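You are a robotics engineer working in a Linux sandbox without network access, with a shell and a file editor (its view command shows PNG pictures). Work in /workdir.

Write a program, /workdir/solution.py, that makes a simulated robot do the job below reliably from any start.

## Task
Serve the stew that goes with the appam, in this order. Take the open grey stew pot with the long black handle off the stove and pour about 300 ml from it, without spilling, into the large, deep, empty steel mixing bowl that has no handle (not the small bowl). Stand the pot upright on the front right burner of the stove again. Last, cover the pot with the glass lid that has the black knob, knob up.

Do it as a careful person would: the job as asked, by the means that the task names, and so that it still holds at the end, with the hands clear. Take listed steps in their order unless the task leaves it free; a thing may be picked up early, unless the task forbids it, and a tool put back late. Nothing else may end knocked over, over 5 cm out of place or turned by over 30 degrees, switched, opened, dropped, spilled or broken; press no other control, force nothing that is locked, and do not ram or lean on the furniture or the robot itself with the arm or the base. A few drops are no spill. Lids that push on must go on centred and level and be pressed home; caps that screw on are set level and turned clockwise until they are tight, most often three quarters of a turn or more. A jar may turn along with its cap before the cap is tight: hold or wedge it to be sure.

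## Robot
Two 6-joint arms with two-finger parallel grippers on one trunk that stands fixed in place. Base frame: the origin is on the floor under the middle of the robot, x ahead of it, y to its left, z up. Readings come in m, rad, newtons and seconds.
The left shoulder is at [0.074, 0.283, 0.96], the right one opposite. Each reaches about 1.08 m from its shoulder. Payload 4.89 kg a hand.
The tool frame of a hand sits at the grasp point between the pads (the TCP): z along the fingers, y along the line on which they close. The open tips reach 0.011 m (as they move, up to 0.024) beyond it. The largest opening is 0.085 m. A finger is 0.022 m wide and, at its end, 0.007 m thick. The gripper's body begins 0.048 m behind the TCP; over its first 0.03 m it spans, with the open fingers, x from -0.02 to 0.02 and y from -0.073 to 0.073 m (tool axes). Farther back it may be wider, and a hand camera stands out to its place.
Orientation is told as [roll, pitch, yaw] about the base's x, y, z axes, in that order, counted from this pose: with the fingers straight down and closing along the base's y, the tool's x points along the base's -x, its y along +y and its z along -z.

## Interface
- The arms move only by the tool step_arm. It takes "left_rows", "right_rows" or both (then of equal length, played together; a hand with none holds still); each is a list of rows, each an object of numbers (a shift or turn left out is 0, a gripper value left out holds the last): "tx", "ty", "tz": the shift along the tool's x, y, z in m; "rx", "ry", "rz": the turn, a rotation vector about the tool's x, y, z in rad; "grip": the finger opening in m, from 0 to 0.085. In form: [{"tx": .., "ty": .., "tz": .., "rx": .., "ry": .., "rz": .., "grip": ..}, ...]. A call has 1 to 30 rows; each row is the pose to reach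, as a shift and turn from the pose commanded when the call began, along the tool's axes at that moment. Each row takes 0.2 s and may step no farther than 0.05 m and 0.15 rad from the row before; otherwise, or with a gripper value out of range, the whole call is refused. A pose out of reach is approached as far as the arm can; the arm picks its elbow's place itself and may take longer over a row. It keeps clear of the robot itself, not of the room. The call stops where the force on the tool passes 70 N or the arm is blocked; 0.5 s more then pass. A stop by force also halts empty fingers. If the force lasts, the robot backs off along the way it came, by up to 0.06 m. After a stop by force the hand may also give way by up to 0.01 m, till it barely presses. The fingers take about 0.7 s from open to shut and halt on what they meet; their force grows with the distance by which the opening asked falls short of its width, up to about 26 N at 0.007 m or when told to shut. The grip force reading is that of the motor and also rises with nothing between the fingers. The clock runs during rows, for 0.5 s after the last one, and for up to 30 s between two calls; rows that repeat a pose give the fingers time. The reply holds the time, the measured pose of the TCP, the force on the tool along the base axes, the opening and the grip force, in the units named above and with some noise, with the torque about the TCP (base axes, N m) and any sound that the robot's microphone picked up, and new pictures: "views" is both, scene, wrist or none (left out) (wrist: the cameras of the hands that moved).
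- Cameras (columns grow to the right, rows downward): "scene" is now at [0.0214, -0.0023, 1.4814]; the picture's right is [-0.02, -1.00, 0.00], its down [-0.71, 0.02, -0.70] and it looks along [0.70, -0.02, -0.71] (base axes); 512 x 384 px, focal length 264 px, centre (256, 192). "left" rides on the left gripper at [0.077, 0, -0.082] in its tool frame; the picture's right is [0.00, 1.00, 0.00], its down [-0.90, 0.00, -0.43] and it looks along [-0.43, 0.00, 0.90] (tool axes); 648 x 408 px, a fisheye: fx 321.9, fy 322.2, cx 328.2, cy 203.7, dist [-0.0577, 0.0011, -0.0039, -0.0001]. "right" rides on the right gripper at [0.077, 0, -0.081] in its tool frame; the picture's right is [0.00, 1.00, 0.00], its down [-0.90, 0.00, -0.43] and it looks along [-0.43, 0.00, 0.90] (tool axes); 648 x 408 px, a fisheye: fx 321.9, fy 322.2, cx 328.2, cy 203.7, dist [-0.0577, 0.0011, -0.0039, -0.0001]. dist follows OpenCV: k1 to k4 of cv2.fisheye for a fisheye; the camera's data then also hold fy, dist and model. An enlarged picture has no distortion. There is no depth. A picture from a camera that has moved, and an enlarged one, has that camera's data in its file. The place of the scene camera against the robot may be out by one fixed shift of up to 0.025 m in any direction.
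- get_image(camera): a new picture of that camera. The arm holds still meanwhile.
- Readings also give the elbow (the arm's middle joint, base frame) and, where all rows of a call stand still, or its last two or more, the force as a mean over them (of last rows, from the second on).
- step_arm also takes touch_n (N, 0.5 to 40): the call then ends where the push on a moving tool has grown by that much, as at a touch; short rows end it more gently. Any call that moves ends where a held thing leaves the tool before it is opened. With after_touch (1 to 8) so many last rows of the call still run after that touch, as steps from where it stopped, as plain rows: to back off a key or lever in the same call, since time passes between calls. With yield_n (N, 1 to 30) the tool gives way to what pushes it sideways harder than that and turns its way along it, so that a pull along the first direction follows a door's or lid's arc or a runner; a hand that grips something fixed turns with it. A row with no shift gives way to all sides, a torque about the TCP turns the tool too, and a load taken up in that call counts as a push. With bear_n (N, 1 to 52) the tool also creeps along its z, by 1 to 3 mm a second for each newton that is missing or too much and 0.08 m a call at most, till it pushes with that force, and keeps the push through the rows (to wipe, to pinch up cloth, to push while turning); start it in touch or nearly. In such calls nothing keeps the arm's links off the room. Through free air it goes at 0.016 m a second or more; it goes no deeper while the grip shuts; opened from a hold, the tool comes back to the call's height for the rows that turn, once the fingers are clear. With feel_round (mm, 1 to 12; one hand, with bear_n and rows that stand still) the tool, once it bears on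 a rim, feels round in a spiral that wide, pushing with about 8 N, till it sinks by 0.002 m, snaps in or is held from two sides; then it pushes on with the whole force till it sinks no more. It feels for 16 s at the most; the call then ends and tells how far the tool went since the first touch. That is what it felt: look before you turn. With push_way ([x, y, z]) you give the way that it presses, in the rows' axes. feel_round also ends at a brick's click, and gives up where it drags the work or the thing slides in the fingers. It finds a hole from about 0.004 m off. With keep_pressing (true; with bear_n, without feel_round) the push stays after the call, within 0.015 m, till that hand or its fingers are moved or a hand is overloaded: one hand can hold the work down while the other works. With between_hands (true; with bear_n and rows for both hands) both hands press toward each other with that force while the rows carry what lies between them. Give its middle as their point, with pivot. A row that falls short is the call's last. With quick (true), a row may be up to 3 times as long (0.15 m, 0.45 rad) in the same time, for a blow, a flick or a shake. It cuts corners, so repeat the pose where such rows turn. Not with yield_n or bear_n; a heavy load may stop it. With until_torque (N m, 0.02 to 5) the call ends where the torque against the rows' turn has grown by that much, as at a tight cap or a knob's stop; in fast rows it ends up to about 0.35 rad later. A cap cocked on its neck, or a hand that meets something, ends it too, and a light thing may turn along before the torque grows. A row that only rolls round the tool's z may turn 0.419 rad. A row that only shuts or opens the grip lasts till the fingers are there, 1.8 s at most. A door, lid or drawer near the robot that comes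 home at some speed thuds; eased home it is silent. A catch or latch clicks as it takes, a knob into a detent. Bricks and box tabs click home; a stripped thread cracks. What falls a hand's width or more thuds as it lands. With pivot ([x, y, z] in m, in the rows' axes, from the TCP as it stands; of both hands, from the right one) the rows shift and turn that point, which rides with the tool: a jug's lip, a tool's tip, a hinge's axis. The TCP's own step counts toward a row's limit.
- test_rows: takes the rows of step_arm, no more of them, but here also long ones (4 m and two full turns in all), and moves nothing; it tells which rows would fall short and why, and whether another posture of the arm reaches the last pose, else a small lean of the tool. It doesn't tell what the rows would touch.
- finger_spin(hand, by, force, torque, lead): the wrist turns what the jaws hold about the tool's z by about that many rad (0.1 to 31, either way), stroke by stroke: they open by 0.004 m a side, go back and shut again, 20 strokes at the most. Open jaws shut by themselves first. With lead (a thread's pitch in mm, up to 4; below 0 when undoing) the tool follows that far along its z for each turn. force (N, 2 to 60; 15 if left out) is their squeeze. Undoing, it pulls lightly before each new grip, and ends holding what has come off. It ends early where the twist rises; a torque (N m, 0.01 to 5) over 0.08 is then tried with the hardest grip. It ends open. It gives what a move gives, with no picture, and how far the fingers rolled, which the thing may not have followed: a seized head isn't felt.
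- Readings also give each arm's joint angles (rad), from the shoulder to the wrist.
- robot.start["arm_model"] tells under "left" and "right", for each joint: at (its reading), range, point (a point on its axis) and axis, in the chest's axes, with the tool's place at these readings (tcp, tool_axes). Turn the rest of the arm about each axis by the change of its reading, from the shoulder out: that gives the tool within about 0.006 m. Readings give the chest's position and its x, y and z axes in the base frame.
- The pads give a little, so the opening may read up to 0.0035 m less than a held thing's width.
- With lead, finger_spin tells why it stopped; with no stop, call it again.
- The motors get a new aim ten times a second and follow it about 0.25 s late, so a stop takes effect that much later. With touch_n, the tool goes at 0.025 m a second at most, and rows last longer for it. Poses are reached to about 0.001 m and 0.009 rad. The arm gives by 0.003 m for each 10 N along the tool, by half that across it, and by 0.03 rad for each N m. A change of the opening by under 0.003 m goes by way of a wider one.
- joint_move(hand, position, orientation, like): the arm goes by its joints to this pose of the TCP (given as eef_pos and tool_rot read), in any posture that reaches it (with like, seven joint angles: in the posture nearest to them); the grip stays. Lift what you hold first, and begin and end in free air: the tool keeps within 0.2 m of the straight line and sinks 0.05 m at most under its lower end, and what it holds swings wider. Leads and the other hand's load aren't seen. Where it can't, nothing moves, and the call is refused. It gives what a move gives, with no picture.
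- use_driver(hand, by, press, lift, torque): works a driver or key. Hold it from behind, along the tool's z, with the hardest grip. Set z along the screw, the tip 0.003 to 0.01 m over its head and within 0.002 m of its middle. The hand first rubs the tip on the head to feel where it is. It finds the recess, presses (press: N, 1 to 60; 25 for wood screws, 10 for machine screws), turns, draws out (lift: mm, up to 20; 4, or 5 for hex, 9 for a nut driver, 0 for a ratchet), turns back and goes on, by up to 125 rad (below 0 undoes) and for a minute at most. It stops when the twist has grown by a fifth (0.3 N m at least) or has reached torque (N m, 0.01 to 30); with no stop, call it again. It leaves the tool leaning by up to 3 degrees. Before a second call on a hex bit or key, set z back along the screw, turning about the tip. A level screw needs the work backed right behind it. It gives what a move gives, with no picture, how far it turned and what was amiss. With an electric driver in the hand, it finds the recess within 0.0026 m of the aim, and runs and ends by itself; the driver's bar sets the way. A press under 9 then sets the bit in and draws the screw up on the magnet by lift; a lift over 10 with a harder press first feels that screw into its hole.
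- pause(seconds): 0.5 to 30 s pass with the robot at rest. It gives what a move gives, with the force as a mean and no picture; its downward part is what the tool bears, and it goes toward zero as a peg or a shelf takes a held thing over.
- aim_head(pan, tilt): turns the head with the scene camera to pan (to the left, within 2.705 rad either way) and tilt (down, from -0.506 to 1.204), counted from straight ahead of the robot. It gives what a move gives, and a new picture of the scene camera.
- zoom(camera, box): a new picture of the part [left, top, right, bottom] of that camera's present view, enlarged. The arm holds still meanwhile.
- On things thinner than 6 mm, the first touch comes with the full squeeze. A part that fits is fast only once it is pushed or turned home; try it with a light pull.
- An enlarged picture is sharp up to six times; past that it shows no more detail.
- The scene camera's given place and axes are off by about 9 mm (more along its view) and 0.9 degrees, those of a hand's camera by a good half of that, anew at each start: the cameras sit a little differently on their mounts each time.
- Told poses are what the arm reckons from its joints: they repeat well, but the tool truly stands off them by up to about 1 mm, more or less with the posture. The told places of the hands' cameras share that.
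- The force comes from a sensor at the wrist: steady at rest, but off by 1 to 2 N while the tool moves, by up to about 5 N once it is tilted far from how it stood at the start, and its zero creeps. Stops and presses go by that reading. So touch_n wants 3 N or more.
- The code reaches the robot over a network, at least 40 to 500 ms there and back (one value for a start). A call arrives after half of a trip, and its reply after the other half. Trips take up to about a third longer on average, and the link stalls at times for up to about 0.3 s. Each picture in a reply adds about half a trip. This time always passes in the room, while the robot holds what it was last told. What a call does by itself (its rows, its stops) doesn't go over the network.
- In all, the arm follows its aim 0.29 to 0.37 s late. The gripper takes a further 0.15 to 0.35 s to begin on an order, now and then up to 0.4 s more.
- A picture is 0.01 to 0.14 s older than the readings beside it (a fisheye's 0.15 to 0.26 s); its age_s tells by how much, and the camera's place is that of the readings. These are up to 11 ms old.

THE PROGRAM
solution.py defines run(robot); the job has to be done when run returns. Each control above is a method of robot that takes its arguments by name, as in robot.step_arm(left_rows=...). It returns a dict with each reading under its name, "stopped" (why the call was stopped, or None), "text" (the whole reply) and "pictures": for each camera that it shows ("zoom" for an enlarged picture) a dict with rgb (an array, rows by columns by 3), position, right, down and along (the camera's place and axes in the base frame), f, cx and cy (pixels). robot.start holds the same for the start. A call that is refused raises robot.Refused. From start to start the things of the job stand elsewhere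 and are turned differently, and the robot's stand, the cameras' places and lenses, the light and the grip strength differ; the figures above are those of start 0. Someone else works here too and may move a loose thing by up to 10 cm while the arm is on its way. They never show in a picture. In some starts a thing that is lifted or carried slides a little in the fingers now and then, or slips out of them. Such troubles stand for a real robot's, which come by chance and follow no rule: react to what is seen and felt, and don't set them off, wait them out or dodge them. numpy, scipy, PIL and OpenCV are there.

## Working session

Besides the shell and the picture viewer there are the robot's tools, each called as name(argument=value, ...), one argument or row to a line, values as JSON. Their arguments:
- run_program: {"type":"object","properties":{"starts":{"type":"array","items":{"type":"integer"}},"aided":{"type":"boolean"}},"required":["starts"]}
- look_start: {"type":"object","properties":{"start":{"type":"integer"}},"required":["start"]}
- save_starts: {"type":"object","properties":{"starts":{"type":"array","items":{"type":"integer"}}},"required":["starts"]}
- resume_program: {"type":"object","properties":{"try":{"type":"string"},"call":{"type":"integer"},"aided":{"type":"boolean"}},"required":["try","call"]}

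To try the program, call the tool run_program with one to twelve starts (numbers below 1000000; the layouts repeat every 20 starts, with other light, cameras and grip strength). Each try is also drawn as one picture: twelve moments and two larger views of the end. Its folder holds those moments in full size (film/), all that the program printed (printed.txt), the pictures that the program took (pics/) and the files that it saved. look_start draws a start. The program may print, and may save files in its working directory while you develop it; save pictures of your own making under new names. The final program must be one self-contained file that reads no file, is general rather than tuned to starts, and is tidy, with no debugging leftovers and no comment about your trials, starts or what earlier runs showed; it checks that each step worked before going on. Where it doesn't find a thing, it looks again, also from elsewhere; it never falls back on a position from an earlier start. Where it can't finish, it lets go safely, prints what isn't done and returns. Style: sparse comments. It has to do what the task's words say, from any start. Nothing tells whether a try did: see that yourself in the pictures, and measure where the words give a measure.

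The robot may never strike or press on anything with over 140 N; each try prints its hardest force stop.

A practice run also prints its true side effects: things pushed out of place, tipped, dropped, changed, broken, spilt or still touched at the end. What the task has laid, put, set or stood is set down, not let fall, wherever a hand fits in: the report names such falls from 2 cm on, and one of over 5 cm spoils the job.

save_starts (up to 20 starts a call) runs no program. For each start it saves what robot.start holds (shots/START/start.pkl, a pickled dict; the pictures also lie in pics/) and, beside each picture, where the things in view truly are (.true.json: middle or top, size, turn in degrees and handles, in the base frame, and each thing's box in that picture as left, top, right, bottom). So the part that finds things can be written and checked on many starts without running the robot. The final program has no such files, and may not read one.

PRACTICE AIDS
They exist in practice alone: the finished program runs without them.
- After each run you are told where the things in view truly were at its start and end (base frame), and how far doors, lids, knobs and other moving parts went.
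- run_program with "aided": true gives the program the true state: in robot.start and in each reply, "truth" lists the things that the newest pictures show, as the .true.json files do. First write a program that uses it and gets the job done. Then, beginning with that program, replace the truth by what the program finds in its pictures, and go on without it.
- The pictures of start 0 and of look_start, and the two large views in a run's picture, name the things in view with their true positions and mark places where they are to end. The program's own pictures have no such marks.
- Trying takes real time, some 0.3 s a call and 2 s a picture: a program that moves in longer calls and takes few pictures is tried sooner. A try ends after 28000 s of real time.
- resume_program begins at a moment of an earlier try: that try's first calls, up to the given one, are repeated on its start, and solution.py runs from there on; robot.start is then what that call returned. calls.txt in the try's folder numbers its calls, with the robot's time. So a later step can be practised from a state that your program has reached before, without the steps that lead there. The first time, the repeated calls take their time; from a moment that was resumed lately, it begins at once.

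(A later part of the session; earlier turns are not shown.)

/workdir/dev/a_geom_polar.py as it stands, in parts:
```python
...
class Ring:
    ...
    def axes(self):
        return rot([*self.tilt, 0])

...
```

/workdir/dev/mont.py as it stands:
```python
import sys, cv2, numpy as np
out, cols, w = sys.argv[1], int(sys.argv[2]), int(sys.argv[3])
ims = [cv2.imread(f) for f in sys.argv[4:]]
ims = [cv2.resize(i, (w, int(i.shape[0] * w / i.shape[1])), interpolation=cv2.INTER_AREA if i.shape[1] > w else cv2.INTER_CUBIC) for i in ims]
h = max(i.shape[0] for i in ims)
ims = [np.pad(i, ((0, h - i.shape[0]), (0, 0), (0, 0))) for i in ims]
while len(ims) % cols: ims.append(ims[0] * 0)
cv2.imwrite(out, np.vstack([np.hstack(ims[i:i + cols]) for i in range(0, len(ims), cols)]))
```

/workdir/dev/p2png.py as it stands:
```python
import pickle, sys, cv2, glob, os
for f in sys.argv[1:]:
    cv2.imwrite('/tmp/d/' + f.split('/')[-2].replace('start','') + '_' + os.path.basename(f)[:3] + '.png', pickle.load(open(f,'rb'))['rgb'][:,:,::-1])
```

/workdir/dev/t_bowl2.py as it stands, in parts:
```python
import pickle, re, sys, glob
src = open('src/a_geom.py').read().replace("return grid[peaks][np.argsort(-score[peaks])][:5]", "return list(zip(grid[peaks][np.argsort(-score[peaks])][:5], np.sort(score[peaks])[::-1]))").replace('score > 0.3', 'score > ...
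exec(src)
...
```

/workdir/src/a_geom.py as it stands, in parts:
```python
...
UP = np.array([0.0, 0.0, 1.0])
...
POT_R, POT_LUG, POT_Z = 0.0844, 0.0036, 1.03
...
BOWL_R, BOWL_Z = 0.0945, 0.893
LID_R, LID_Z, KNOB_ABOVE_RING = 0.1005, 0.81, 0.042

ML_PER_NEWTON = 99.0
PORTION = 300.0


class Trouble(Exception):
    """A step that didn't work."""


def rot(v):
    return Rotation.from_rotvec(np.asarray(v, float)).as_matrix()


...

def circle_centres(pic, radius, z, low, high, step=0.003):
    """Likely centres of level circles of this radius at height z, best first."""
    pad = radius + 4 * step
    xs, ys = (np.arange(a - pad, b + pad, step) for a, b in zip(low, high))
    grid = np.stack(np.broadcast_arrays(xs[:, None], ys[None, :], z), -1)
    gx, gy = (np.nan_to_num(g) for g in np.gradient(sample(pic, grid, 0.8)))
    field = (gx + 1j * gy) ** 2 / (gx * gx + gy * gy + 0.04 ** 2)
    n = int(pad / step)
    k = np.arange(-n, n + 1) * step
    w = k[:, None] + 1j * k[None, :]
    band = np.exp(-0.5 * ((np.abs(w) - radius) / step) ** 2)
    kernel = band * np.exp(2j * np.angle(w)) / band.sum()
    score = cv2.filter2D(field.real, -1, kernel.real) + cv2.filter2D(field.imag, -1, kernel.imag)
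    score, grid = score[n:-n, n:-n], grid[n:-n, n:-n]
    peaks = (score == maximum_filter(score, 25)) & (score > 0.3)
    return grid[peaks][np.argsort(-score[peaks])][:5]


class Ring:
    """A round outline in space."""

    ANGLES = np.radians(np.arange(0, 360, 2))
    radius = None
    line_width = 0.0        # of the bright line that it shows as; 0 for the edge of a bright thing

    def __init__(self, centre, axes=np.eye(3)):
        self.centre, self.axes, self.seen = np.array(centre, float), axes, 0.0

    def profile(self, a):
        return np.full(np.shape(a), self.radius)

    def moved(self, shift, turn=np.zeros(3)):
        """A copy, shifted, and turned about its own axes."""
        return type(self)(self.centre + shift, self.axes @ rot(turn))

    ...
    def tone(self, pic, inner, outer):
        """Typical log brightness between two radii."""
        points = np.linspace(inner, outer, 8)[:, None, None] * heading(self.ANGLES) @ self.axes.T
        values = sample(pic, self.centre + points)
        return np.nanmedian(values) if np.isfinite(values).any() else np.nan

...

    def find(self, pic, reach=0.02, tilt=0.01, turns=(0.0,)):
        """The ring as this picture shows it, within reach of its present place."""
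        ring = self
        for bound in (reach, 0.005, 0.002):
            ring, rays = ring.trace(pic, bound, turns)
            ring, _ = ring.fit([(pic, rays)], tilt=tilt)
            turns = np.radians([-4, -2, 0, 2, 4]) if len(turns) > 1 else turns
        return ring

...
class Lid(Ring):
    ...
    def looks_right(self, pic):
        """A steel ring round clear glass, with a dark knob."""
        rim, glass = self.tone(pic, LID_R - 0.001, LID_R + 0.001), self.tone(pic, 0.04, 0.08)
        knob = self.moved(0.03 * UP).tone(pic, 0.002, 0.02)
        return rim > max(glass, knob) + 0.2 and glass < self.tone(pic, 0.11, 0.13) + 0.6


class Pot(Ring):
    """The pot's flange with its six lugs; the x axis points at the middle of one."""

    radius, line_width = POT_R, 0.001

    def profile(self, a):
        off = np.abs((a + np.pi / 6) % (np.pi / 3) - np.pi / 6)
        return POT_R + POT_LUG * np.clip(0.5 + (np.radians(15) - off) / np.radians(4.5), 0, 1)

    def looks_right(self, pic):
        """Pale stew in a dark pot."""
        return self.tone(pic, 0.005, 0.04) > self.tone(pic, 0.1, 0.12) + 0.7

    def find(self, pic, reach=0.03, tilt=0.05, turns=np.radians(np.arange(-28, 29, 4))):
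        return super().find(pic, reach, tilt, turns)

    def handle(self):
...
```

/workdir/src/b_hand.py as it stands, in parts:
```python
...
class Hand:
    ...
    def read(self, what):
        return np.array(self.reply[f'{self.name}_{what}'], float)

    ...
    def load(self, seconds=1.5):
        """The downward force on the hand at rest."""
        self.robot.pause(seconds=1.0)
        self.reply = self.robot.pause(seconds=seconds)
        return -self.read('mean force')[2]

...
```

```bash
cd /workdir && for s in 0 17 15; do echo == $s; sed 's/ sag.*//' runs/021_start$s/log.txt | cut -c1-190 | grep -v '^[0-9]*     find' | sed -n '/DONE seat_grip/,/DONE return_pot/p' | grep -E 'HOLD|load|left t' | sed 's/^[0-9]* *//; s/play //; s/None //g; s/False //'; done
```

```text
== 0
5 left t89.8 p[ 672.   423.2 1020.4] F[ -0.9  -0.3 -21.8] M[ 1.5  2.2 -0.2] open 70.0 ff 26
load 21.34 93.3 [-0.89, 0.0, -21.34] [1.52, 2.24, -0.16]
10 left t97.2 p[ 672.4  423.  1061.9] F[ -1.1   0.3 -21.8] M[ 1.7  2.1 -0.2] open 69.7 ff 26
HOLD [102.5  74.5  26.8] [-34.7 101.4 -97.5] Pot [ 767.1  339.2 1090.2] n[-3.   3.7] yaw 132.6 seen 0.00
19 left t108.2 p[ 450.8  232.9 1062.7] F[ -2.7   0.2 -20.9] M[ 2.3  1.3 -0.2] open 70.4 ff 26
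HOLD [103.3  76.5  22.7] [-37. 101. -99.] Pot [ 504.4  115.4 1081.1] n[1.2 1. ] yaw 108.3 seen 0.00
12 left t121.9 p[ 452.3  233.7 1021.2] F[ -2.4   0.3 -20.9] M[ 2.2  1.3 -0.2] open 70.4 ff 26
load 21.53 129.4 [-1.84, 0.14, -21.53] [2.2, 1.28, -0.17]
14 left t133.2 p[ 457.4  217.2 1075.1] F[ -1.6   0.8 -19.3] M[ 1.7  1.1 -0.3] open 70.4 ff 26
load 18.58 136.5 [-1.33, 0.68, -18.58] [1.65, 1.07, -0.19]
load 18.62 139.9 [-1.6, 0.41, -18.62] [1.63, 1.06, -0.17]
load 18.58 143.3 [-1.74, 0.15, -18.58] [1.65, 1.0, -0.14]
12 left t146.8 p[ 450.5  231.2 1032.9] F[ -2.4   1.1 -18.3] M[ 1.9  1.2 -0.3] open 70.4 ff 26
load 18.51 151.5 [-2.47, 0.77, -18.51] [1.87, 1.11, -0.31]
12 left t154.9 p[ 452.1  229.3 1061.5] F[ -2.5   0.9 -18.3] M[ 2.   1.2 -0.3] open 70.4 ff 25
21 left t160.5 p[ 683.5  418.3 1061.5] F[ -0.1   0.8 -17.6] M[ 1.   2.1 -0.1] open 70.4 ff 26
HOLD [102.6  76.   23.2] [-37.5 101.3 -98.8] Pot [ 791.6  349.1 1080.3] n[0.4 1.6] yaw 140.6 seen 0.00
8 left t166.8 p[ 682.9  416.8 1023.3] F[  0.    0.5 -17.9] M[ 1.   2.1 -0.1] open 70.4 ff 26
HOLD [102.5  76.   23.1] [-37.4 101.2 -98.8] Pot [ 790.9  347.5 1042.1] n[0.5 1.7] yaw 140.6 seen 0.00
2 left t169.2 p[ 683.4  417.6 1019.3] F[ -0.4   0.6 -18.2] M[ 1.1  2.1 -0.2] open 70.4 ff 26
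21 7 True left t172.8 p[ 683.5  417.6 1010. ] F[ -0.4   0.3 -13.9] M[ 0.9  1.8 -0.1] open 70.4 ff 26
2 0.076 left t174.7 p[ 683.3  418.1 1012.6] F[-2.8  2.9 -2. ] M[ 0.   0.3 -0.1] open 76.2 ff 0
5 left t177.6 p[ 687.3  425.7 1012.4] F[-0.8 -0.1  1.3] M[-0.1  0.2 -0.2] open 76.2 ff 0
7 left t180.0 p[ 583.4  494.1 1013.8] F[-0.4  0.   1.4] M[-0.1  0.2 -0.2] open 76.2 ff 0
3 left t181.6 p[ 575.3  499.8 1105.4] F[-1.3  0.3  1. ] M[-0.1  0.1 -0.3] open 76.2 ff 0
4 left t189.9 p[ 576.9  499.2 1255.5] F[-0.2  0.1  1.1] M[-0.1  0.1 -0.1] open 76.2 ff 0
== 17
5 left t83.0 p[ 722.3  425.5 1023.4] F[ -0.7   0.4 -21.8] M[ 1.6  2.1 -0.1] open 70.1 ff 20
load 22.01 86.1 [-0.4, 0.83, -22.01] [1.65, 1.96, -0.11]
10 left t89.8 p[ 722.8  425.4 1061. ] F[ -0.2   0.5 -22. ] M[ 1.6  2.  -0.1] open 70.1 ff 21
HOLD [103.5  74.5  33.2] [-29.6 101.4 -95.2] Pot [ 822.2  344.  1090.2] n[-3.1  4.5] yaw 136.6 seen 0.00
19 left t98.9 p[ 484.7  249.3 1062.6] F[ -0.6   0.9 -21.4] M[ 2.4  1.  -0.1] open 74.8 ff 22
HOLD [100.9  81.4  27.3] [-34.7 100.  -94.9] Pot [ 532.4  126.2 1074.5] n[ 0.8 -2. ] yaw 107.3 seen 0.00
10 left t111.2 p[ 480.3  246.  1038.3] F[ -0.7   0.8 -22. ] M[ 2.2  1.  -0.1] open 74.8 ff 20
load 22.21 118.1 [-0.4, 0.88, -22.21] [2.26, 0.94, -0.06]
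14 left t121.7 p[ 491.9  233.3 1072. ] F[ -0.6   1.  -20. ] M[ 1.8  0.8 -0.2] open 74.8 ff 20
load 19.48 124.8 [-0.36, 1.02, -19.48] [1.7, 0.76, -0.14]
load 19.26 127.7 [-0.5, 1.12, -19.26] [1.69, 0.73, -0.18]
load 19.19 130.6 [-0.5, 1.2, -19.19] [1.68, 0.73, -0.15]
12 left t134.8 p[ 484.1  248.2 1028.7] F[ -0.9   1.2 -18.6] M[ 1.9  0.9 -0.2] open 74.8 ff 21
load 18.72 139.2 [-0.51, 1.18, -18.72] [1.91, 0.88, -0.19]
12 left t142.5 p[ 484.8  248.2 1061.8] F[ -0.6   1.2 -19.4] M[ 2.   0.8 -0.2] open 74.8 ff 20
22 left t148.0 p[ 733.5  425.5 1061.5] F[ -0.1   0.3 -18.7] M[ 1.2  1.7 -0. ] open 74.8 ff 21
HOLD [99.6 82.5 28. ] [-35.1 100.  -94.3] Pot [ 840.6  349.6 1078.3] n[0.8 1.4] yaw 140.3 seen 0.00
8 left t153.9 p[ 733.6  425.1 1023.9] F[ -0.4   0.7 -18.8] M[ 1.2  1.8 -0.1] open 74.8 ff 21
HOLD [100.4  81.3  26.9] [-34.8  99.9 -94.7] Pot [ 839.6  348.7 1042.5] n[0.6 1.8] yaw 140.3 seen 0.00
3 left t156.0 p[ 734.2  425.6 1018.3] F[ -0.1   0.4 -18.8] M[ 1.2  1.8 -0.1] open 74.8 ff 20
21 7 True left t159.6 p[ 734.2  425.2 1009. ] F[  0.8  -0.4 -13.5] M[ 1.   1.3 -0.1] open 74.8 ff 21
2 0.076 left t161.9 p[ 733.8  425.2 1009.9] F[0.5 0.9 3.1] M[-0.1  0.1 -0.2] open 76.4 ff 0
5 left t164.5 p[ 735.5  427.7 1012.2] F[-0.4  0.7  0.5] M[-0.1 -0.1 -0.1] open 76.4 ff 0
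7 left t166.8 p[ 633.8  497.4 1013.5] F[-0.2  0.8  0.2] M[-0.1 -0.1 -0.1] open 76.4 ff 0
3 left t168.2 p[ 625.8  502.  1105.2] F[-0.5  0.9  0.5] M[-0.1 -0.1 -0.1] open 76.4 ff 0
4 left t174.9 p[ 627.3  500.6 1255.5] F[-0.2  0.9  0.2] M[-0.1 -0.1 -0.1] open 76.4 ff 0
== 15
5 left t87.3 p[ 672.3  325.3 1023.8] F[ -3.   -0.3 -21.5] M[ 1.6  2.1 -0.3] open 68.4 ff 26
load 21.26 90.5 [-2.82, -0.52, -21.26] [1.6, 2.2, -0.25]
10 left t94.5 p[ 672.7  325.1 1060.6] F[ -2.1  -1.  -22.2] M[ 1.7  2.1 -0.1] open 68.4 ff 26
HOLD [106.1  73.   34.2] [-28.8 101.8 -95.5] Pot [ 773.6  244.5 1093.4] n[-3.7  5.3] yaw 137.2 seen 0.00
21 left t105.1 p[ 478.7   64.4 1060.4] F[ -2.9  -0.9 -20.4] M[2.5 1.4 0. ] open 68.4 ff 26
HOLD [106.   71.8  35.1] [-28.2 101.6 -96. ] Pot [ 533.   -54.9 1081.4] n[0.7 1.4] yaw 110.2 seen 0.00
13 left t111.7 p[ 478.6   62.2 1030.7] F[ -2.4  -0.9 -20.6] M[2.3 1.2 0. ] open 68.4 ff 25
load 20.79 118.6 [-2.46, -1.13, -20.79] [2.34, 1.16, 0.14]
14 left t122.4 p[ 485.7   48.2 1073. ] F[ -2.2  -1.4 -19.3] M[1.9 0.9 0.1] open 68.4 ff 26
load 18.49 125.7 [-2.25, -0.89, -18.49] [1.82, 0.84, -0.01]
load 18.36 128.9 [-2.02, -0.98, -18.36] [1.82, 0.84, 0.07]
load 18.55 132.2 [-1.88, -0.71, -18.55] [1.8, 0.85, 0.0]
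12 left t135.7 p[ 478.5   62.5 1029.9] F[ -2.6  -1.9 -17.5] M[2.  1.1 0.2] open 68.4 ff 25
load 17.3 140.4 [-2.62, -1.92, -17.3] [2.03, 1.08, 0.18]
12 left t144.0 p[ 479.    61.6 1060.1] F[ -2.2  -1.5 -17.3] M[2.1 1.2 0.1] open 68.4 ff 25
22 left t149.9 p[ 686.2  326.5 1059.5] F[ -2.5  -1.5 -18.2] M[ 1.2  1.9 -0.1] open 68.4 ff 26
HOLD [106.7  72.3  34. ] [-28.9 101.8 -95.6] Pot [ 792.8  249.  1080. ] n[0.1 1. ] yaw 140.0 seen 0.00
8 left t156.7 p[ 686.   327.4 1021.4] F[ -2.   -1.3 -17.8] M[ 1.2  2.  -0.1] open 68.4 ff 26
HOLD [106.2  72.9  33.5] [-28.8 101.7 -95.7] Pot [ 792.2  249.6 1041.5] n[0.2 1.3] yaw 140.0 seen 0.00
2 left t158.9 p[ 686.2  327.4 1017.9] F[ -2.1  -0.8 -18.7] M[ 1.3  1.9 -0.1] open 68.4 ff 25
21 7 True left t162.6 p[ 685.9  327.3 1008.6] F[ -2.4  -0.4 -12.6] M[ 1.   1.6 -0.2] open 68.4 ff 26
2 0.076 left t166.0 p[ 685.8  327.3 1008.2] F[-2.1 -1.   1. ] M[-0.1  0.1 -0.1] open 76.5 ff 0
3 left t167.7 p[ 686.6  330.  1007.7] F[-2.4 -1.4  1.8] M[-0.1  0.1 -0.1] open 76.5 ff 0
7 left t170.2 p[ 586.3  397.1 1008.8] F[-2.  -0.9  1.5] M[-0.1  0.1 -0.1] open 76.5 ff 0
3 left t171.8 p[ 578.3  403.  1105.5] F[-2.1 -0.8  1.6] M[-0.1  0.1 -0.1] open 76.5 ff 0
4 left t179.4 p[ 580.1  402.1 1255.3] F[-2.1 -1.5  1. ] M[-0.1  0.1 -0.1] open 76.5 ff 0
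```

```bash
cd /workdir && sed 's/ q\[.*//' runs/021_start15/log.txt | cut -c1-190 | grep -v '^[0-9]*     find' | sed -n '/DONE return_pot/,$p' | sed 's/^[0-9]* *//; s/play //; s/None //g; s/False //'; sed 's/ q\[.*//' runs/021_start17/log.txt | grep -E 'right t2(1|2)' | sed 's/^[0-9]* *//; s/play //; s/None //g; s/False //'; python dev/p2png.py runs/021_start17/p2*.pkl; python dev/mont.py /tmp/d/m.png 2 760 /tmp/d/021_17_p23.png /tmp/d/021_5_p21.png /tmp/d/021_5_p22.png /tmp/d/021_5_p23.png /tmp/d/021_5_p24.png /tmp/d/021_5_p25.png
```

```text
DONE return_pot None
6 right t197.8 p[ 479.2 -249.4 1269.7] F[-0.1  0.  -0.1] M[-0. -0.  0.] open 85.3 ff 0 sag [-0.8  0.6 -0.3] [-0.1  0.2 -0.1]
look p17_right
11 right t202.3 p[ 545.5 -572.7 1028. ] F[ 0.   0.3 -0.1] M[-0.1 -0.   0. ] open 85.3 ff 0 sag [ 0.1  1.2 -2. ] [ 0.4 -0.1 -0.1]
look p18_right
again Lid [ 545.1 -567.2  805.6] n[-0.7  0.2] yaw 0.0 seen 0.98
DONE search Lid [ 545.1 -567.2  805.6] n[-0.7  0.2] yaw 0.0 seen 0.98
reaches True
1 0.085 right t204.9 p[ 544.5 -566.  1028.2] F[ 0.  -0.1 -0.3] M[ 0. -0.  0.] open 85.3 ff 0 sag [-0.1  1.  -1.8] [ 0.2 -0.1 -0.1]
3 right t206.5 p[ 544.6 -565.3  916.3] F[0.3 0.2 0.2] M[-0.  0.  0.] open 85.3 ff 0 sag [ 0.   1.7 -1.3] [ 0.3 -0.1 -0.1]
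look p19_right
again Lid [ 545.1 -566.1  806.6] n[-0.4  0.4] yaw 0.0 seen 0.98
2 right t208.9 p[ 545.3 -563.8  872.1] F[-0.2  0.5  0.2] M[-0.1 -0.   0. ] open 85.3 ff 0 sag [ 0.6  2.  -1.5] [ 0.3 -0.1 -0.1]
7 4 right t211.3 p[ 545.2 -564.   847. ] F[0.1 0.5 0.7] M[-0.1  0.   0. ] open 85.3 ff 0 sag [ 0.5  1.8 -1.6] [ 0.3 -0.1 -0.1]
2 0.0 right t214.3 p[ 545.2 -564.3  847.5] F[-0.9  0.3  0.2] M[ 0.3 -0.1  0.2] open 49.2 ff 28 sag [ 0.5  1.5 -1.1] [ 0.1 -0.1 -0.1]
5 right t216.3 p[ 545.1 -564.1  867.1] F[-0.1  0.3 -4.4] M[-0.1 -0.  -0. ] open 49.2 ff 27 sag [ 0.4  1.7 -1.5] [ 0.2 -0.2 -0.1]
DONE take_lid <<run_path>.Hold object at 0x7fd259dfd5b0>
21 right t221.5 p[ 545.2 -369.3  865.4] F[ 0.5 -0.4 -4. ] M[0.1 0.1 0. ] open 49.2 ff 27 sag [ 0.1  1.2 -1.1] [ 0.2 -0.2 -0.1]
23 4 True right t224.8 p[ 545.3 -368.5  847.4] F[ 0.6  0.1 -3.5] M[-0.   0.1  0. ] open 49.2 ff 27 sag [0. 0. 0.] [0. 0. 0.]
2 0.085 right t226.9 p[ 545.4 -368.4  847.4] F[-0.2  0.3 -0.1] M[-0. -0.  0.] open 85.3 ff 0 sag [0.1 0.1 0. ] [ 0.1 -0.   0. ]
6 right t229.2 p[ 545.6 -368.7  967.2] F[ 0.1  0.6 -0.4] M[-0.1  0.  -0. ] open 85.3 ff 0 sag [ 0.3 -0.2 -0.2] [ 0.1 -0.   0. ]
DONE put_lid None
9 right t232.0 p[ 480.4 -251.1 1270.3] F[-0.1  0.1 -1. ] M[-0. -0. -0.] open 85.3 ff 0 sag [ 0.4 -1.1  0.3] [-0.   0.2  0.3]
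look p20_right
7 right t235.7 p[ 546.3 -374.3 1030.2] F[ 0.  -0.1  0.6] M[-0.  0.  0.] open 85.3 ff 0 sag [ 0.3 -0.6  0.2] [0.2 0.4 0.2]
look p21_right
again Lid [ 545.4 -369.7  805.6] n[-0.7  0. ] yaw 0.0 seen 0.94
DONE search Lid [ 545.4 -369.7  805.6] n[-0.7  0. ] yaw 0.0 seen 0.94
11 right t239.9 p[ 301.5 -600.8 1250. ] F[ 0.   0.1 -0.7] M[0. 0. 0.] open 85.3 ff 0 sag [ 1.5 -0.8  0. ] [0.1 0.1 0.2]
reaches True
RAISED Trouble('left hand: a pose is out of reach')
take_lid RAISED Trouble('left hand: a pose is out of reach')
cover_pot RAISED Trouble('left hand: a pose is out of reach')
7 4 right t211.8 p[ 644.6 -555.5  844.3] F[-0.2  0.1  0.4] M[-0. -0.  0.] open 85.2 ff 0 sag [ 3.9  0.7 -3. ] [0.2 0.  0.3]
2 0.0 right t214.4 p[ 644.7 -555.8  846.1] F[-1.3 -0.2  5.1] M[ 0.4 -0.1  0.2] open 49.2 ff 20 sag [ 4.   0.4 -1.2] [ 0.  -0.1  0.3]
5 right t216.2 p[ 644.3 -555.8  863.6] F[-1.   1.1 -0.3] M[-0.3  0.  -0.1] open 49.2 ff 21 sag [ 3.6  0.4 -3.7] [-0.   0.   0.3]
23 right t221.7 p[ 582.  -350.5  863.2] F[-1.2 -0.4  1.6] M[ 0.3 -0.1  0.2] open 48.8 ff 21 sag [ 3.1  0.5 -2.7] [-0.1 -0.   0.3]
23 4 True right t223.0 p[ 581.8 -350.5  863.2] F[-0.2  0.6  0.1] M[-0.3 -0.  -0. ] open 48.8 ff 20 sag [0. 0. 0.] [0. 0. 0.]
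2 0.085 right t224.8 p[ 581.8 -350.6  863.2] F[0.1 0.2 0.1] M[-0.  0. -0.] open 85.2 ff 0 sag [ 0.  -0.1  0. ] [-0.   0.  -0.1]
6 right t226.8 p[ 581.1 -350.5  983.1] F[ 0.   0.2 -0.2] M[-0. -0. -0.] open 85.2 ff 0 sag [-0.7  0.  -0.1] [ 0.  -0.1 -0.1]
9 right t229.4 p[ 479.2 -252.  1269.6] F[ 0.1 -0.3 -0.1] M[ 0. -0. -0.] open 85.2 ff 0 sag [-0.8 -2.  -0.4] [ 0.3 -0.1  0.2]
```

View /tmp/d/m.png

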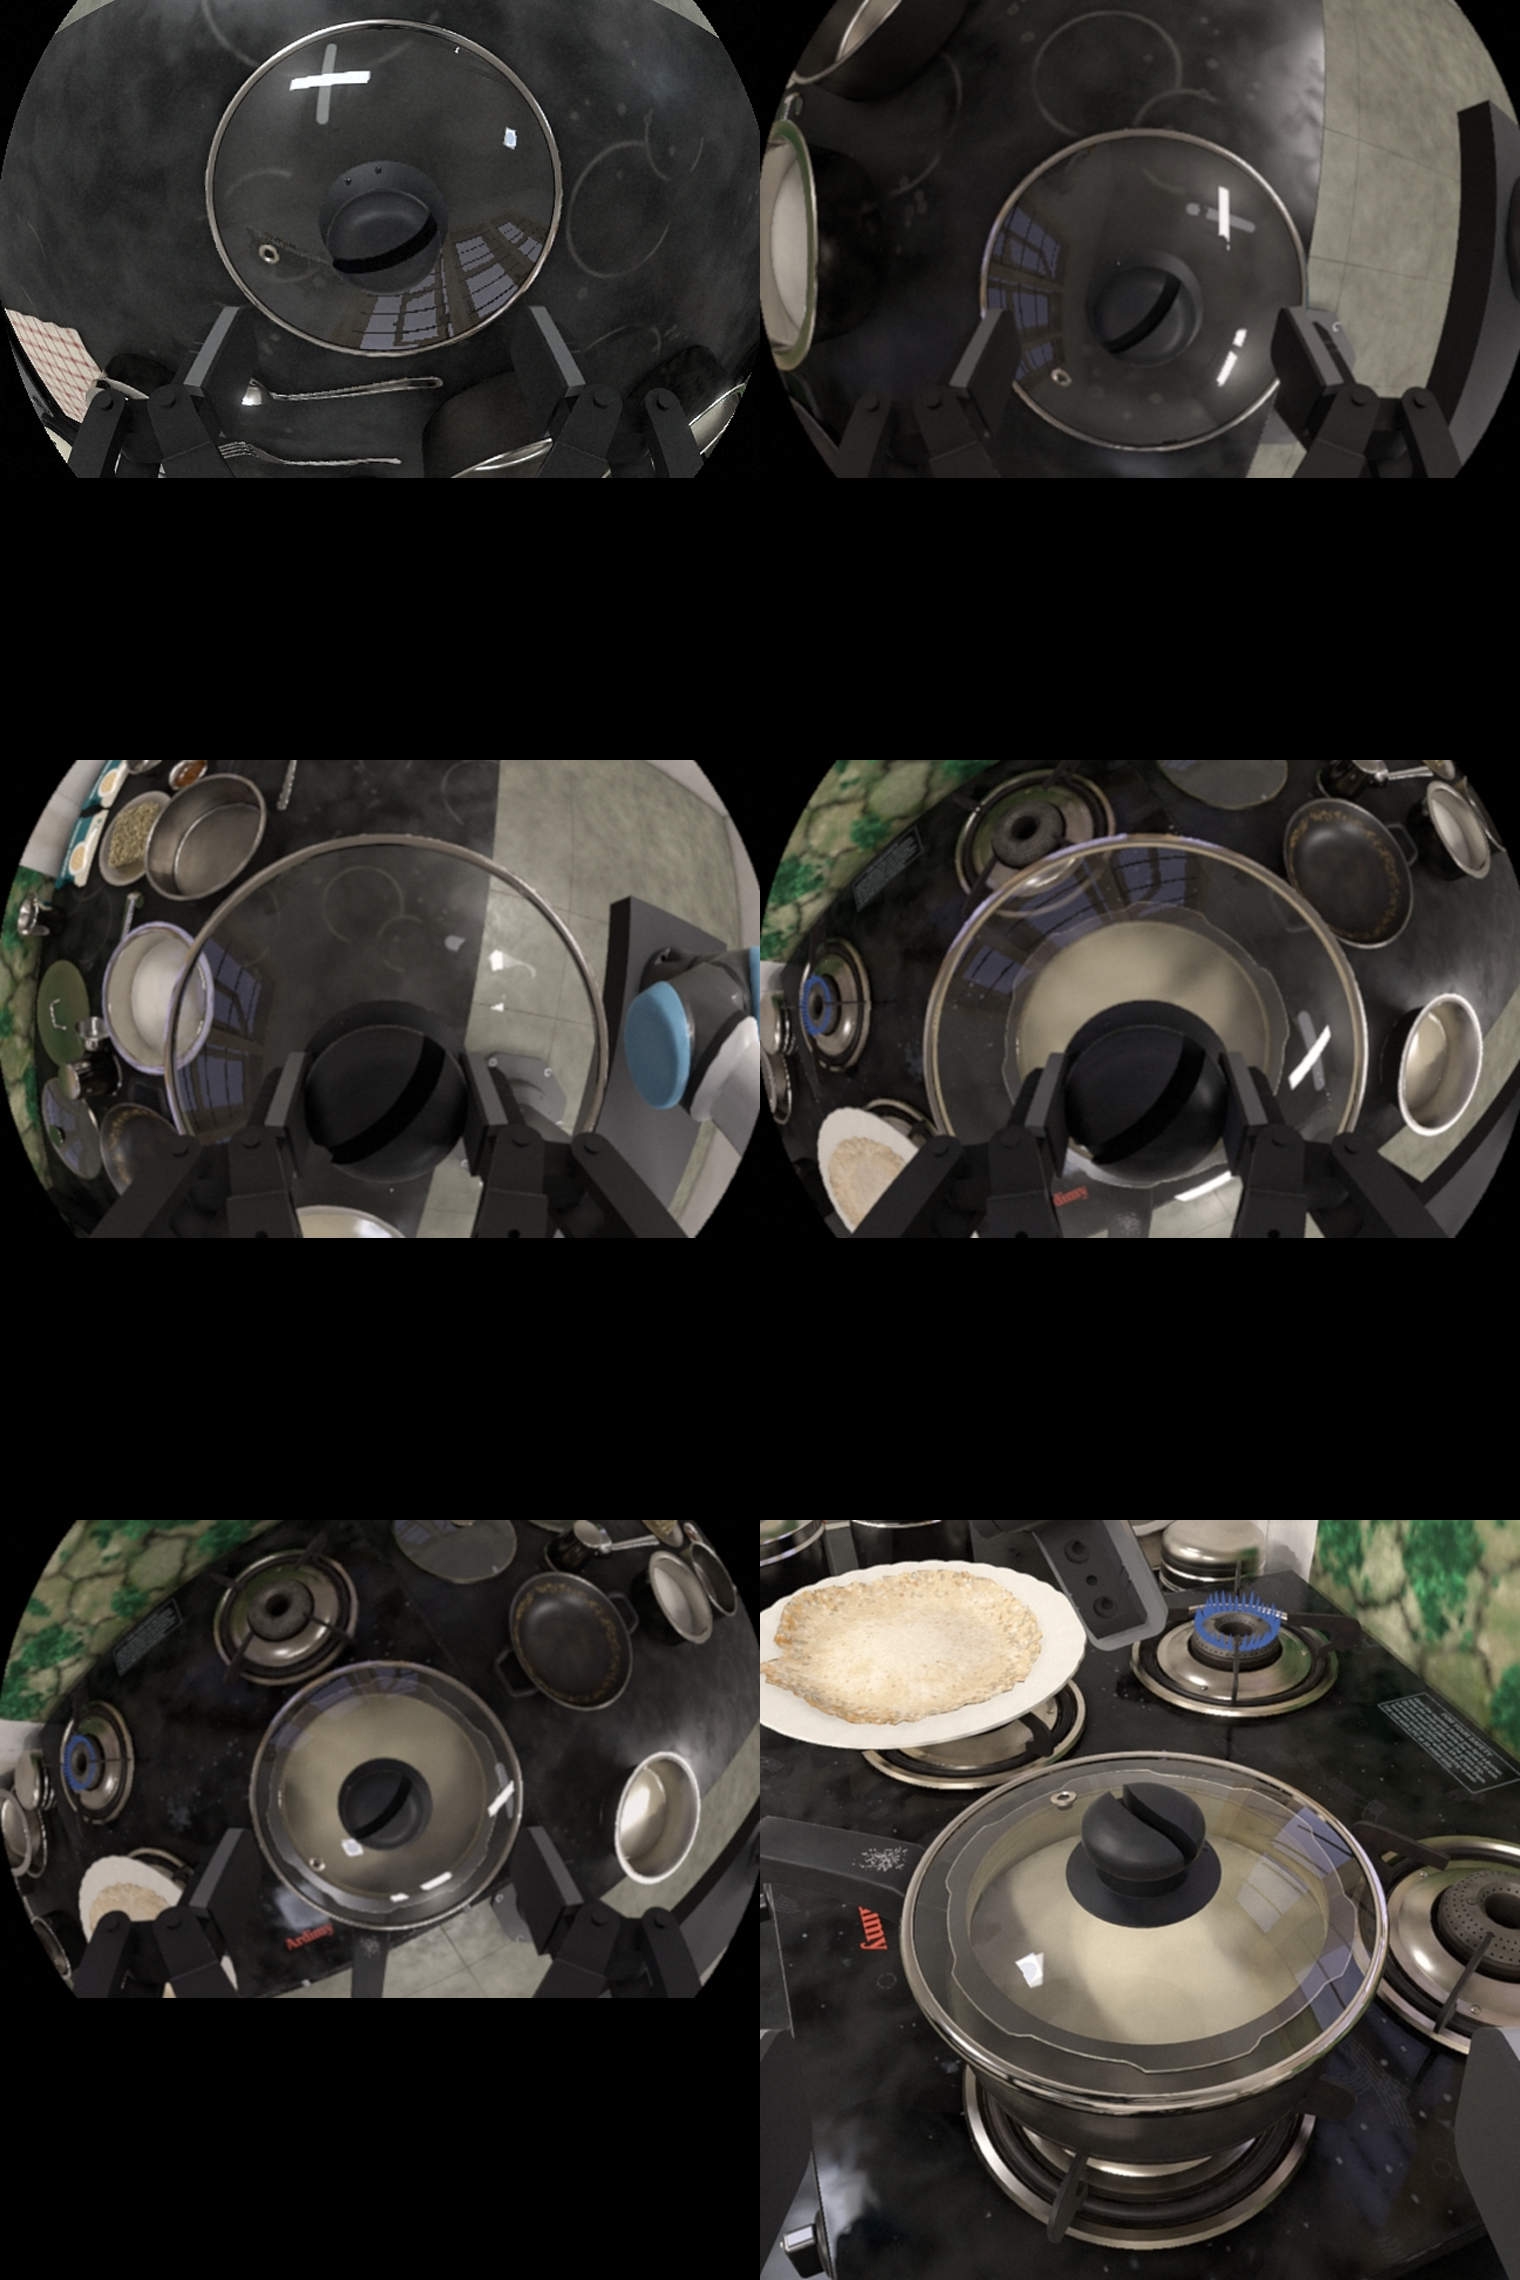

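```bash
cd /workdir && for s in 0 17 15 5; do echo == $s; grep -E 'play.*left t' runs/021_start$s/log.txt | sed 's/.*left t\([0-9.]*\).* sag \(.*\) q.*/\1 \2/' | tr -s ' ' | awk 'NR>5 && NR<30' | tr '\n' ';'; echo; done
cat > dev/t_lid2.py <<'E'
import pickle, sys
exec(open('src/a_geom.py').read())
np.set_printoptions(precision=1, suppress=True, linewidth=200)
def d(r): return f"{r.centre*1000} n{np.degrees(r.axes[:2,2])} seen {r.seen:.2f}"
for n, c in (('22_left', (488.0, -303.8, 1095.6)), ('23_left', (739.3, 298, 1098.3)), ('24_left', (739, 299, 1032)), ('25_right', (739, 299, 1032))):
    pic = pickle.load(open(f'runs/021_start5/p{n}.pkl', 'rb'))
    for off, turn in (((0, 0, 0), (0, 0, 0)), ((8, 0, 5), (0, 0, 0)), ((0, -8, -12), (0, 0, 0)), ((0, 0, 0), (0.1, 0, 0)), ((0, 0, 0), (0, 0.15, 0)), ((0, 0, 10), (-0.15, 0.1, 0))):
        g = Lid((np.array(c) + off) / 1000, rot(turn))
        print(n, off, turn, d(g.find(pic, tilt=0.1)))
    if '23' in n or '24' in n or '25' in n:
        print('   pot', d(Pot(np.array([739, 299, 1030]) / 1000, rot(UP * np.radians(140))).find(pic)))
E
python dev/t_lid2.py
```

```text
== 0
53.8 [-1. 0.4 0.4] [0.3 0. 0.2];59.2 [-0.6 0.1 0.2] [0.3 0.2 0.2];66.5 [-0.8 1.1 0.2] [ 0.1 -0. 0.3];75.2 [-0.7 1.3 0.4] [0. 0.1 0.3];79.0 [0. 0. 0.] [0. 0. 0.];80.2 [ 0.2 -0.4 -0.4] [ 0.1 -0.5 -0.2];83.1 [0. 0. 0.] [0. 0. 0.];85.1 [-0.1 -0.3 0.3] [0.4 0.6 0.3];87.7 [-0. -1. -1.9] [ 2.2 2.1 -0.1];89.8 [-0.4 -0.4 -5.1] [2.9 3.9 0.1];97.2 [-0. -0.6 0.4] [ 0.1 0.4 -0.1];108.2 [ 1. -1.1 2. ] [0.2 0. 0.4];121.9 [ 1.2 -1.5 0.7] [-0.3 0.3 0.3];133.2 [ 0.5 -0.8 1.6] [-1. -0.4 0. ];146.8 [ 0.7 -1.4 0.7] [0.1 0.3 0.2];154.9 [ 0.8 -1.2 0.4] [0.2 0.1 0.2];160.5 [ 0.3 -0.4 0.4] [-0.3 0.4 0.3];166.8 [-0.2 -0.5 0.4] [0.1 0.3 0. ];169.2 [0.1 0.2 0.3] [-0. 0.3 0.1];172.8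 [0. 0. 0.] [0. 0. 0.];174.7 [-0.2 0.5 2.6] [0.5 0.4 0.2];177.6 [ 0.4 -0.1 -0.7] [0.2 0.5 0.1];180.0 [-0.2 -0.3 0.7] [ 0.2 0.5 -0. ];181.6 [ 0.3 -0.5 0.8] [0.5 0.7 0.1];
== 17
49.1 [0.3 0. 0.5] [0.2 0.1 0. ];53.6 [ 0.2 -0. 0.8] [0. 0. 0.1];60.4 [ 0.2 -0.4 0.9] [-0. -0.1 0.1];68.6 [-0. -0.3 0.1] [-0.1 -0.1 0.2];72.0 [0. 0. 0.] [0. 0. 0.];73.0 [ 0.4 0.3 -0.6] [-0.1 -0.1 -0. ];75.7 [0. 0. 0.] [0. 0. 0.];78.1 [-0.2 -0. -0.2] [ 0.7 0.9 -0.1];80.6 [ 0.2 -0. -1.5] [1.5 1.7 0.1];83.0 [-1. 0.5 -1.6] [ 0.5 0.8 -0.4];89.8 [-0.5 0.4 0. ] [ 0.1 0.4 -0.4];98.9 [-0.4 0.5 1.6] [ 0.3 -0.3 -0.1];111.2 [-0.4 0.6 0.6] [ 0.1 0.3 -0.2];121.7 [-0.7 0. 1.9] [-0.9 -0.5 -0.2];134.8 [-1.2 -0.1 0.5] [ 0.1 0.3 -0.3];142.5 [-0.2 0.2 0.3] [ 0.2 0.2 -0.1];148.0 [-0.1 -0.2 0. ] [-0.5 0.4 -0.1];153.9 [ 0.3 -0. -0.2] [0.1 0.4 0. ];156.0 [-0.2 -0.1 -0.9] [-0.2 0.5 0. ];159.6 [0. 0. 0.] [0. 0. 0.];161.9 [-0.4 0. 0.9] [ 0.2 0.1 -0.2];164.5 [-0.3 -0.2 -0.2] [ 0.3 0.6 -0.3];166.8 [0.5 0.9 1.1] [ 0.3 0.6 -0.4];168.2 [ 1.1 -0.4 0.8] [ 0.6 0.8 -0.4];
== 15
50.8 [-0. -0.3 0.6] [-0.1 0.1 0.3];56.6 [-0.7 -0.6 0.4] [-0.4 0.4 0.2];64.2 [-1.5 -1.3 0.1] [-0.4 0.2 0.3];72.9 [-1.1 -0.3 0.2] [-0.4 0.3 0.3];76.4 [0. 0. 0.] [0. 0. 0.];77.7 [0.1 0.1 0.9] [ 0.1 -0.1 -0.2];80.2 [0. 0. 0.] [0. 0. 0.];82.2 [-0.1 -0.1 0.1] [0.6 0.8 0.1];84.5 [-0.5 0.1 -2.3] [ 2.2 1.8 -0. ];87.3 [-0.8 0.6 -1.3] [0.3 0.4 0.1];94.5 [-0.4 0.4 -0.5] [-0.1 0.2 0.1];105.1 [-0.3 -0. 0.4] [ 0.3 -0.4 -0.1];111.7 [-0.4 0.1 0.5] [-0.1 -0.1 0. ];122.4 [-0.3 0.1 1.4] [-1. -0.5 -0.2];135.7 [-0.4 -0.1 0.4] [ 0.2 0.2 -0.1];144.0 [-0.3 0.1 0.3] [ 0.2 -0.1 -0.1];149.9 [ 0.1 0.1 -0.3] [-0.1 0.1 0. ];156.7 [0. 0.3 0.3] [ 0.2 0.1 -0.2];158.9 [-0.2 -0.2 0.1] [ 0.1 0.2 -0.3];162.6 [0. 0. 0.] [0. 0. 0.];166.0 [-0.1 0. -0.4] [0.1 0.6 0.4];167.7 [-0. -0.2 -0.5] [0.4 0.5 0.1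];170.2 [ 0.2 -0.7 0.6] [ 0.4 0.5 -0.1];171.8 [ 0.8 -0.7 0.8] [0.2 0.9 0.4];
== 5
43.4 [-0.2 -0. 0.3] [-0. -0.1 0.3];47.5 [-1.3 -0.1 0.4] [-0. 0.2 -0.2];54.0 [-0.9 -0.2 -0.1] [-0. 0.1 0.1];61.7 [-1.1 0.3 0.1] [-0. 0.2 0. ];65.4 [0. 0. 0.] [0. 0. 0.];66.3 [ 0.3 -0. 0.1] [-0.1 0.2 0. ];68.7 [0. 0. 0.] [0. 0. 0.];70.3 [-1. -0. -0.1] [0.6 0.6 0.2];72.4 [-0.7 0.2 -1.7] [1.9 1.5 0.1];75.8 [-0.8 -0.3 -0. ] [0. 0.2 0.2];81.2 [-1.3 0.4 -0.2] [-0.1 0.1 0.2];90.8 [-0.3 0.1 -1. ] [ 0.1 -0.3 0.3];100.8 [ 0. 0.2 -0.5] [-0.1 0. 0.2];110.4 [-0.3 -0.3 0.1] [-1. -0.8 0. ];121.5 [-0.8 -0.7 -1.1] [-0.4 -0.5 0.1];128.8 [-0.3 0.1 -1.3] [ 0.3 -0.2 -0. ];133.6 [-1.3 -0.2 -0.3] [-0.4 0.6 -0.1];139.7 [-0.7 0.1 -0.3] [-0.3 0.1 -0.1];141.4 [-1.3 -0.2 -0. ] [-0.2 0.1 -0.1];145.1 [0. 0. 0.] [0. 0. 0.];147.8 [-0.3 0.1 -1.3] [0.4 0.8 0.3];149.3 [-0. 0.7 -0.7] [0.6 0.7 0.2];151.5 [ 0. -0.3 0.6] [0.5 0.6 0.2];153.0 [ 0.5 -1.5 0.6] [0.3 0.5 0.2];
22_left (0, 0, 0) (0, 0, 0) [ 482.5 -302.3 1096.2] n[-4.8  2.4] seen 0.48
22_left (8, 0, 5) (0, 0, 0) [ 482.6 -302.2 1096.2] n[-4.8  2.5] seen 0.49
22_left (0, -8, -12) (0, 0, 0) [ 482.6 -302.7 1096.3] n[-4.7  1.8] seen 0.48
22_left (0, 0, 0) (0.1, 0, 0) [ 482.5 -303.1 1096.3] n[-4.7  1.4] seen 0.48
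22_left (0, 0, 0) (0, 0.15, 0) [ 488.7 -301.4 1091.4] n[2.4 7.1] seen 0.44
22_left (0, 0, 10) (-0.15, 0.1, 0) [ 488.4 -300.  1090.9] n[2.  9.7] seen 0.45
23_left (0, 0, 0) (0, 0, 0) [ 739.   297.4 1090.6] n[-2.6 -1.3] seen 0.46
23_left (8, 0, 5) (0, 0, 0) [ 738.   298.7 1090.6] n[-3.8  0.1] seen 0.44
23_left (0, -8, -12) (0, 0, 0) [ 738.3  304.3 1095.4] n[-0.4  6.1] seen 0.36
23_left (0, 0, 0) (0.1, 0, 0) [ 739.2  297.2 1090.7] n[-2.4 -1.5] seen 0.45
23_left (0, 0, 0) (0, 0.15, 0) [ 739.5  297.5 1090.6] n[-2.3 -1.2] seen 0.47
23_left (0, 0, 10) (-0.15, 0.1, 0) [ 744.6  309.8 1098.3] n[ 3.8 11.3] seen 0.34
   pot [ 742.1  300.2 1029.4] n[-0.3  1.4] seen 0.73
24_left (0, 0, 0) (0, 0, 0) [ 741.   301.1 1030.9] n[1.5 3.4] seen 0.94
24_left (8, 0, 5) (0, 0, 0) [ 741.   301.1 1030.9] n[1.5 3.4] seen 0.95
24_left (0, -8, -12) (0, 0, 0) [ 741.   301.1 1030.9] n[1.5 3.4] seen 0.94
24_left (0, 0, 0) (0.1, 0, 0) [ 740.9  301.1 1030.9] n[1.5 3.4] seen 0.94
24_left (0, 0, 0) (0, 0.15, 0) [ 741.   301.1 1030.9] n[1.5 3.4] seen 0.94
24_left (0, 0, 10) (-0.15, 0.1, 0) [ 741.   301.1 1030.9] n[1.5 3.4] seen 0.95
   pot [ 742.4  298.2 1066.5] n[-1.8  3.4] seen 0.47
25_right (0, 0, 0) (0, 0, 0) [ 738.7  298.6 1028.6] n[-0.6  0.9] seen 0.74
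25_right (8, 0, 5) (0, 0, 0) [ 738.7  298.7 1028.6] n[-0.6  0.9] seen 0.73
25_right (0, -8, -12) (0, 0, 0) [ 738.7  298.6 1028.6] n[-0.6  0.9] seen 0.73
25_right (0, 0, 0) (0.1, 0, 0) [ 734.6  274.5 1038.9] n[ 1.1 -5.2] seen 0.49
25_right (0, 0, 0) (0, 0.15, 0) [ 758.4  303.5 1023.9] n[7.9 0.7] seen 0.35
25_right (0, 0, 10) (-0.15, 0.1, 0) [ 742.3  302.4 1028.5] n[5.9 9.2] seen 0.47
   pot [ 740.2  298.4 1029. ] n[0.2 2.1] seen 0.93
```

```bash
cd /workdir && cp -r src dev/src_021 && python - <<'E'
import re
a = open('src/a_geom.py').read()
a = a.replace("LID_R, LID_Z, KNOB_ABOVE_RING = 0.1005, 0.81, 0.042", "LID_R, LID_Z, KNOB_ABOVE_RING = 0.1005, 0.806, 0.042")
a = a.replace('''PORTION = 300.0
''', '''PORTION, LEEWAY = 300.0, 20.0
''')
a = a.replace('''    """A step that didn't work."""
''', '''    """A step that didn't work."""


class Slip(Trouble):
    """The held thing has left the fingers."""
''')
a = a.replace('''def circle_centres(pic, radius, z, low, high, step=0.003):''', '''def circle_centres(pic, radius, z, low, high, least=0.3, step=0.003):''')
a = a.replace("(score > 0.3)", "(score > least)")
a = a.replace('''    radius = None
    line_width = 0.0        # of the bright line that it shows as; 0 for the edge of a bright thing
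''', '''    radius = None
    line_width = 0.0        # of the bright line that it shows as; 0 for the edge of a bright thing
    turns = (0.0,)          # about its axis, worth trying when matching it
''')
a = a.replace('''    def find(self, pic, reach=0.02, tilt=0.01, turns=(0.0,)):
        """The ring as this picture shows it, within reach of its present place."""
        ring = self
''', '''    def find(self, pic, reach=0.02, tilt=0.01):
        """The ring as this picture shows it, within reach of its present place."""
        ring, turns = self, self.turns
''')
a = a.replace('''        return rim > max(glass, knob) + 0.2 and glass < self.tone(pic, 0.11, 0.13) + 0.6

''', '''        return rim > max(glass, knob) + 0.2 and glass < self.tone(pic, 0.11, 0.13) + 0.6

    def knob(self):
        return self.centre + KNOB_ABOVE_RING * self.axes[:, 2]


class Cover(Lid):
    """The lid where it lies on the pot."""

    def looks_right(self, pic):
        """The knob shows dark against the stew."""
        return self.moved(0.03 * UP).tone(pic, 0.002, 0.02) < self.tone(pic, 0.045, 0.065) - 0.3

    def find(self, pic, reach=0.02, tilt=0.08):
        return super().find(pic, reach, tilt)

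''')
a = a.replace('''    radius, line_width = POT_R, 0.001
''', '''    radius, line_width, turns = POT_R, 0.001, np.radians(np.arange(-28, 29, 4))
''')
a = a.replace('''    def find(self, pic, reach=0.03, tilt=0.05, turns=np.radians(np.arange(-28, 29, 4))):
        return super().find(pic, reach, tilt, turns)
''', '''    def find(self, pic, reach=0.03, tilt=0.05):
        return super().find(pic, reach, tilt)
''')
open('src/a_geom.py', 'w').write(a)
E
cat dev/t_burner.py; cat dev/t_pot.py | head -50
```

```text
import pickle, sys, time
exec(open('src/a_geom.py').read())
np.set_printoptions(precision=1, suppress=True, linewidth=170)
F = pickle.load(open('/tmp/fits.pkl','rb'))
def burner_under(pot, pics, R, dz):
    shifts = np.arange(-0.04, 0.0401, 0.001)
    centres = pot.centre + np.stack(np.meshgrid(shifts, shifts, -dz), -1).reshape(-1, 1, 3)
    ways = heading(np.radians(np.arange(0, 360, 5)))
    score = 0
    for pic in pics:
        inner, ring, outer = (sample(pic, centres + (R + d) * ways) for d in (-0.0045, 0, 0.0045))
        score += np.nan_to_num(ring - np.maximum(inner, outer)).clip(0, 0.6).mean(1) / len(pics)
    far = np.linalg.norm(centres[:,0]-centres[score.argmax(),0],axis=1)>0.012
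    return centres[score.argmax(), 0], score.max(), score[far].max()
Ds={}
for s in (0,1,3,4,5,8,12,15):
    D = Ds[s] = pickle.load(open(f'runs/020_start{s}/data.pkl','rb'))
    for k in D:
        if D[k]['tool'] is not None: D[k]['tool'] = D[k]['tool'][1]
for R in (0.091,0.093,0.095):
  for dz in (0.13,0.134):
    print(R,dz)
    for s in Ds:
        D=Ds[s]; c,tilt,turn,mount = F[s]
        pot = Ring(c, lug_profile, turn=turn, tilt=tilt)
        Bt = [np.array(x['centre']) for x in D['side']['truth'] if x['name']=='burner head']
        Bt = min(Bt, key=lambda b: flat(b-c))
        b, sc, sc2 = burner_under(pot, [remounted(D[k], mount) for k in ('top-90','top0','top90','side')], R, dz)
        print('  ', ((b-Bt)*1000)[:2], round(sc,3), round(sc2,3), end='')
    print()
import pickle, sys, time
exec(open('src/a_geom.py').read())
np.set_printoptions(precision=1, suppress=True, linewidth=200)
rng = np.random.default_rng(0)
for s in (0,1,3,4,5,8,12,15):
    D = pickle.load(open(f'runs/020_start{s}/data.pkl','rb'))
    for k in D: D[k]['tool']=np.eye(3)
    T = {x['name']: np.array(x['centre']) for k in D for x in D[k]['truth']}
    C = T['stew pot'] + [0.034, -0.011, 0.045]
    print(s, end=' ')
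    for k in ('top-90','top0','top90','side','watchpot'):
        rs = [Pot(C+[*rng.uniform(-.016,.016,2),0]).find(D[k], 0.03) for _ in range(5)]
        print(k, [int(r.seen*100) for r in rs], end=' ')
    print()
    B = T['steel mixing bowl']; B[2]=0.893
    if s in (1,4,8):
        pic=D['bowl']
        for c in circle_centres(pic, BOWL_R, 0.893, B[:2]-0.15, B[:2]+0.15):
            b=Bowl(c); r=b.find(pic); print('   ', (c-B)*1000, b.looks_right(pic), (r.centre-B)*1000, r.seen, r.looks_right(pic))
```

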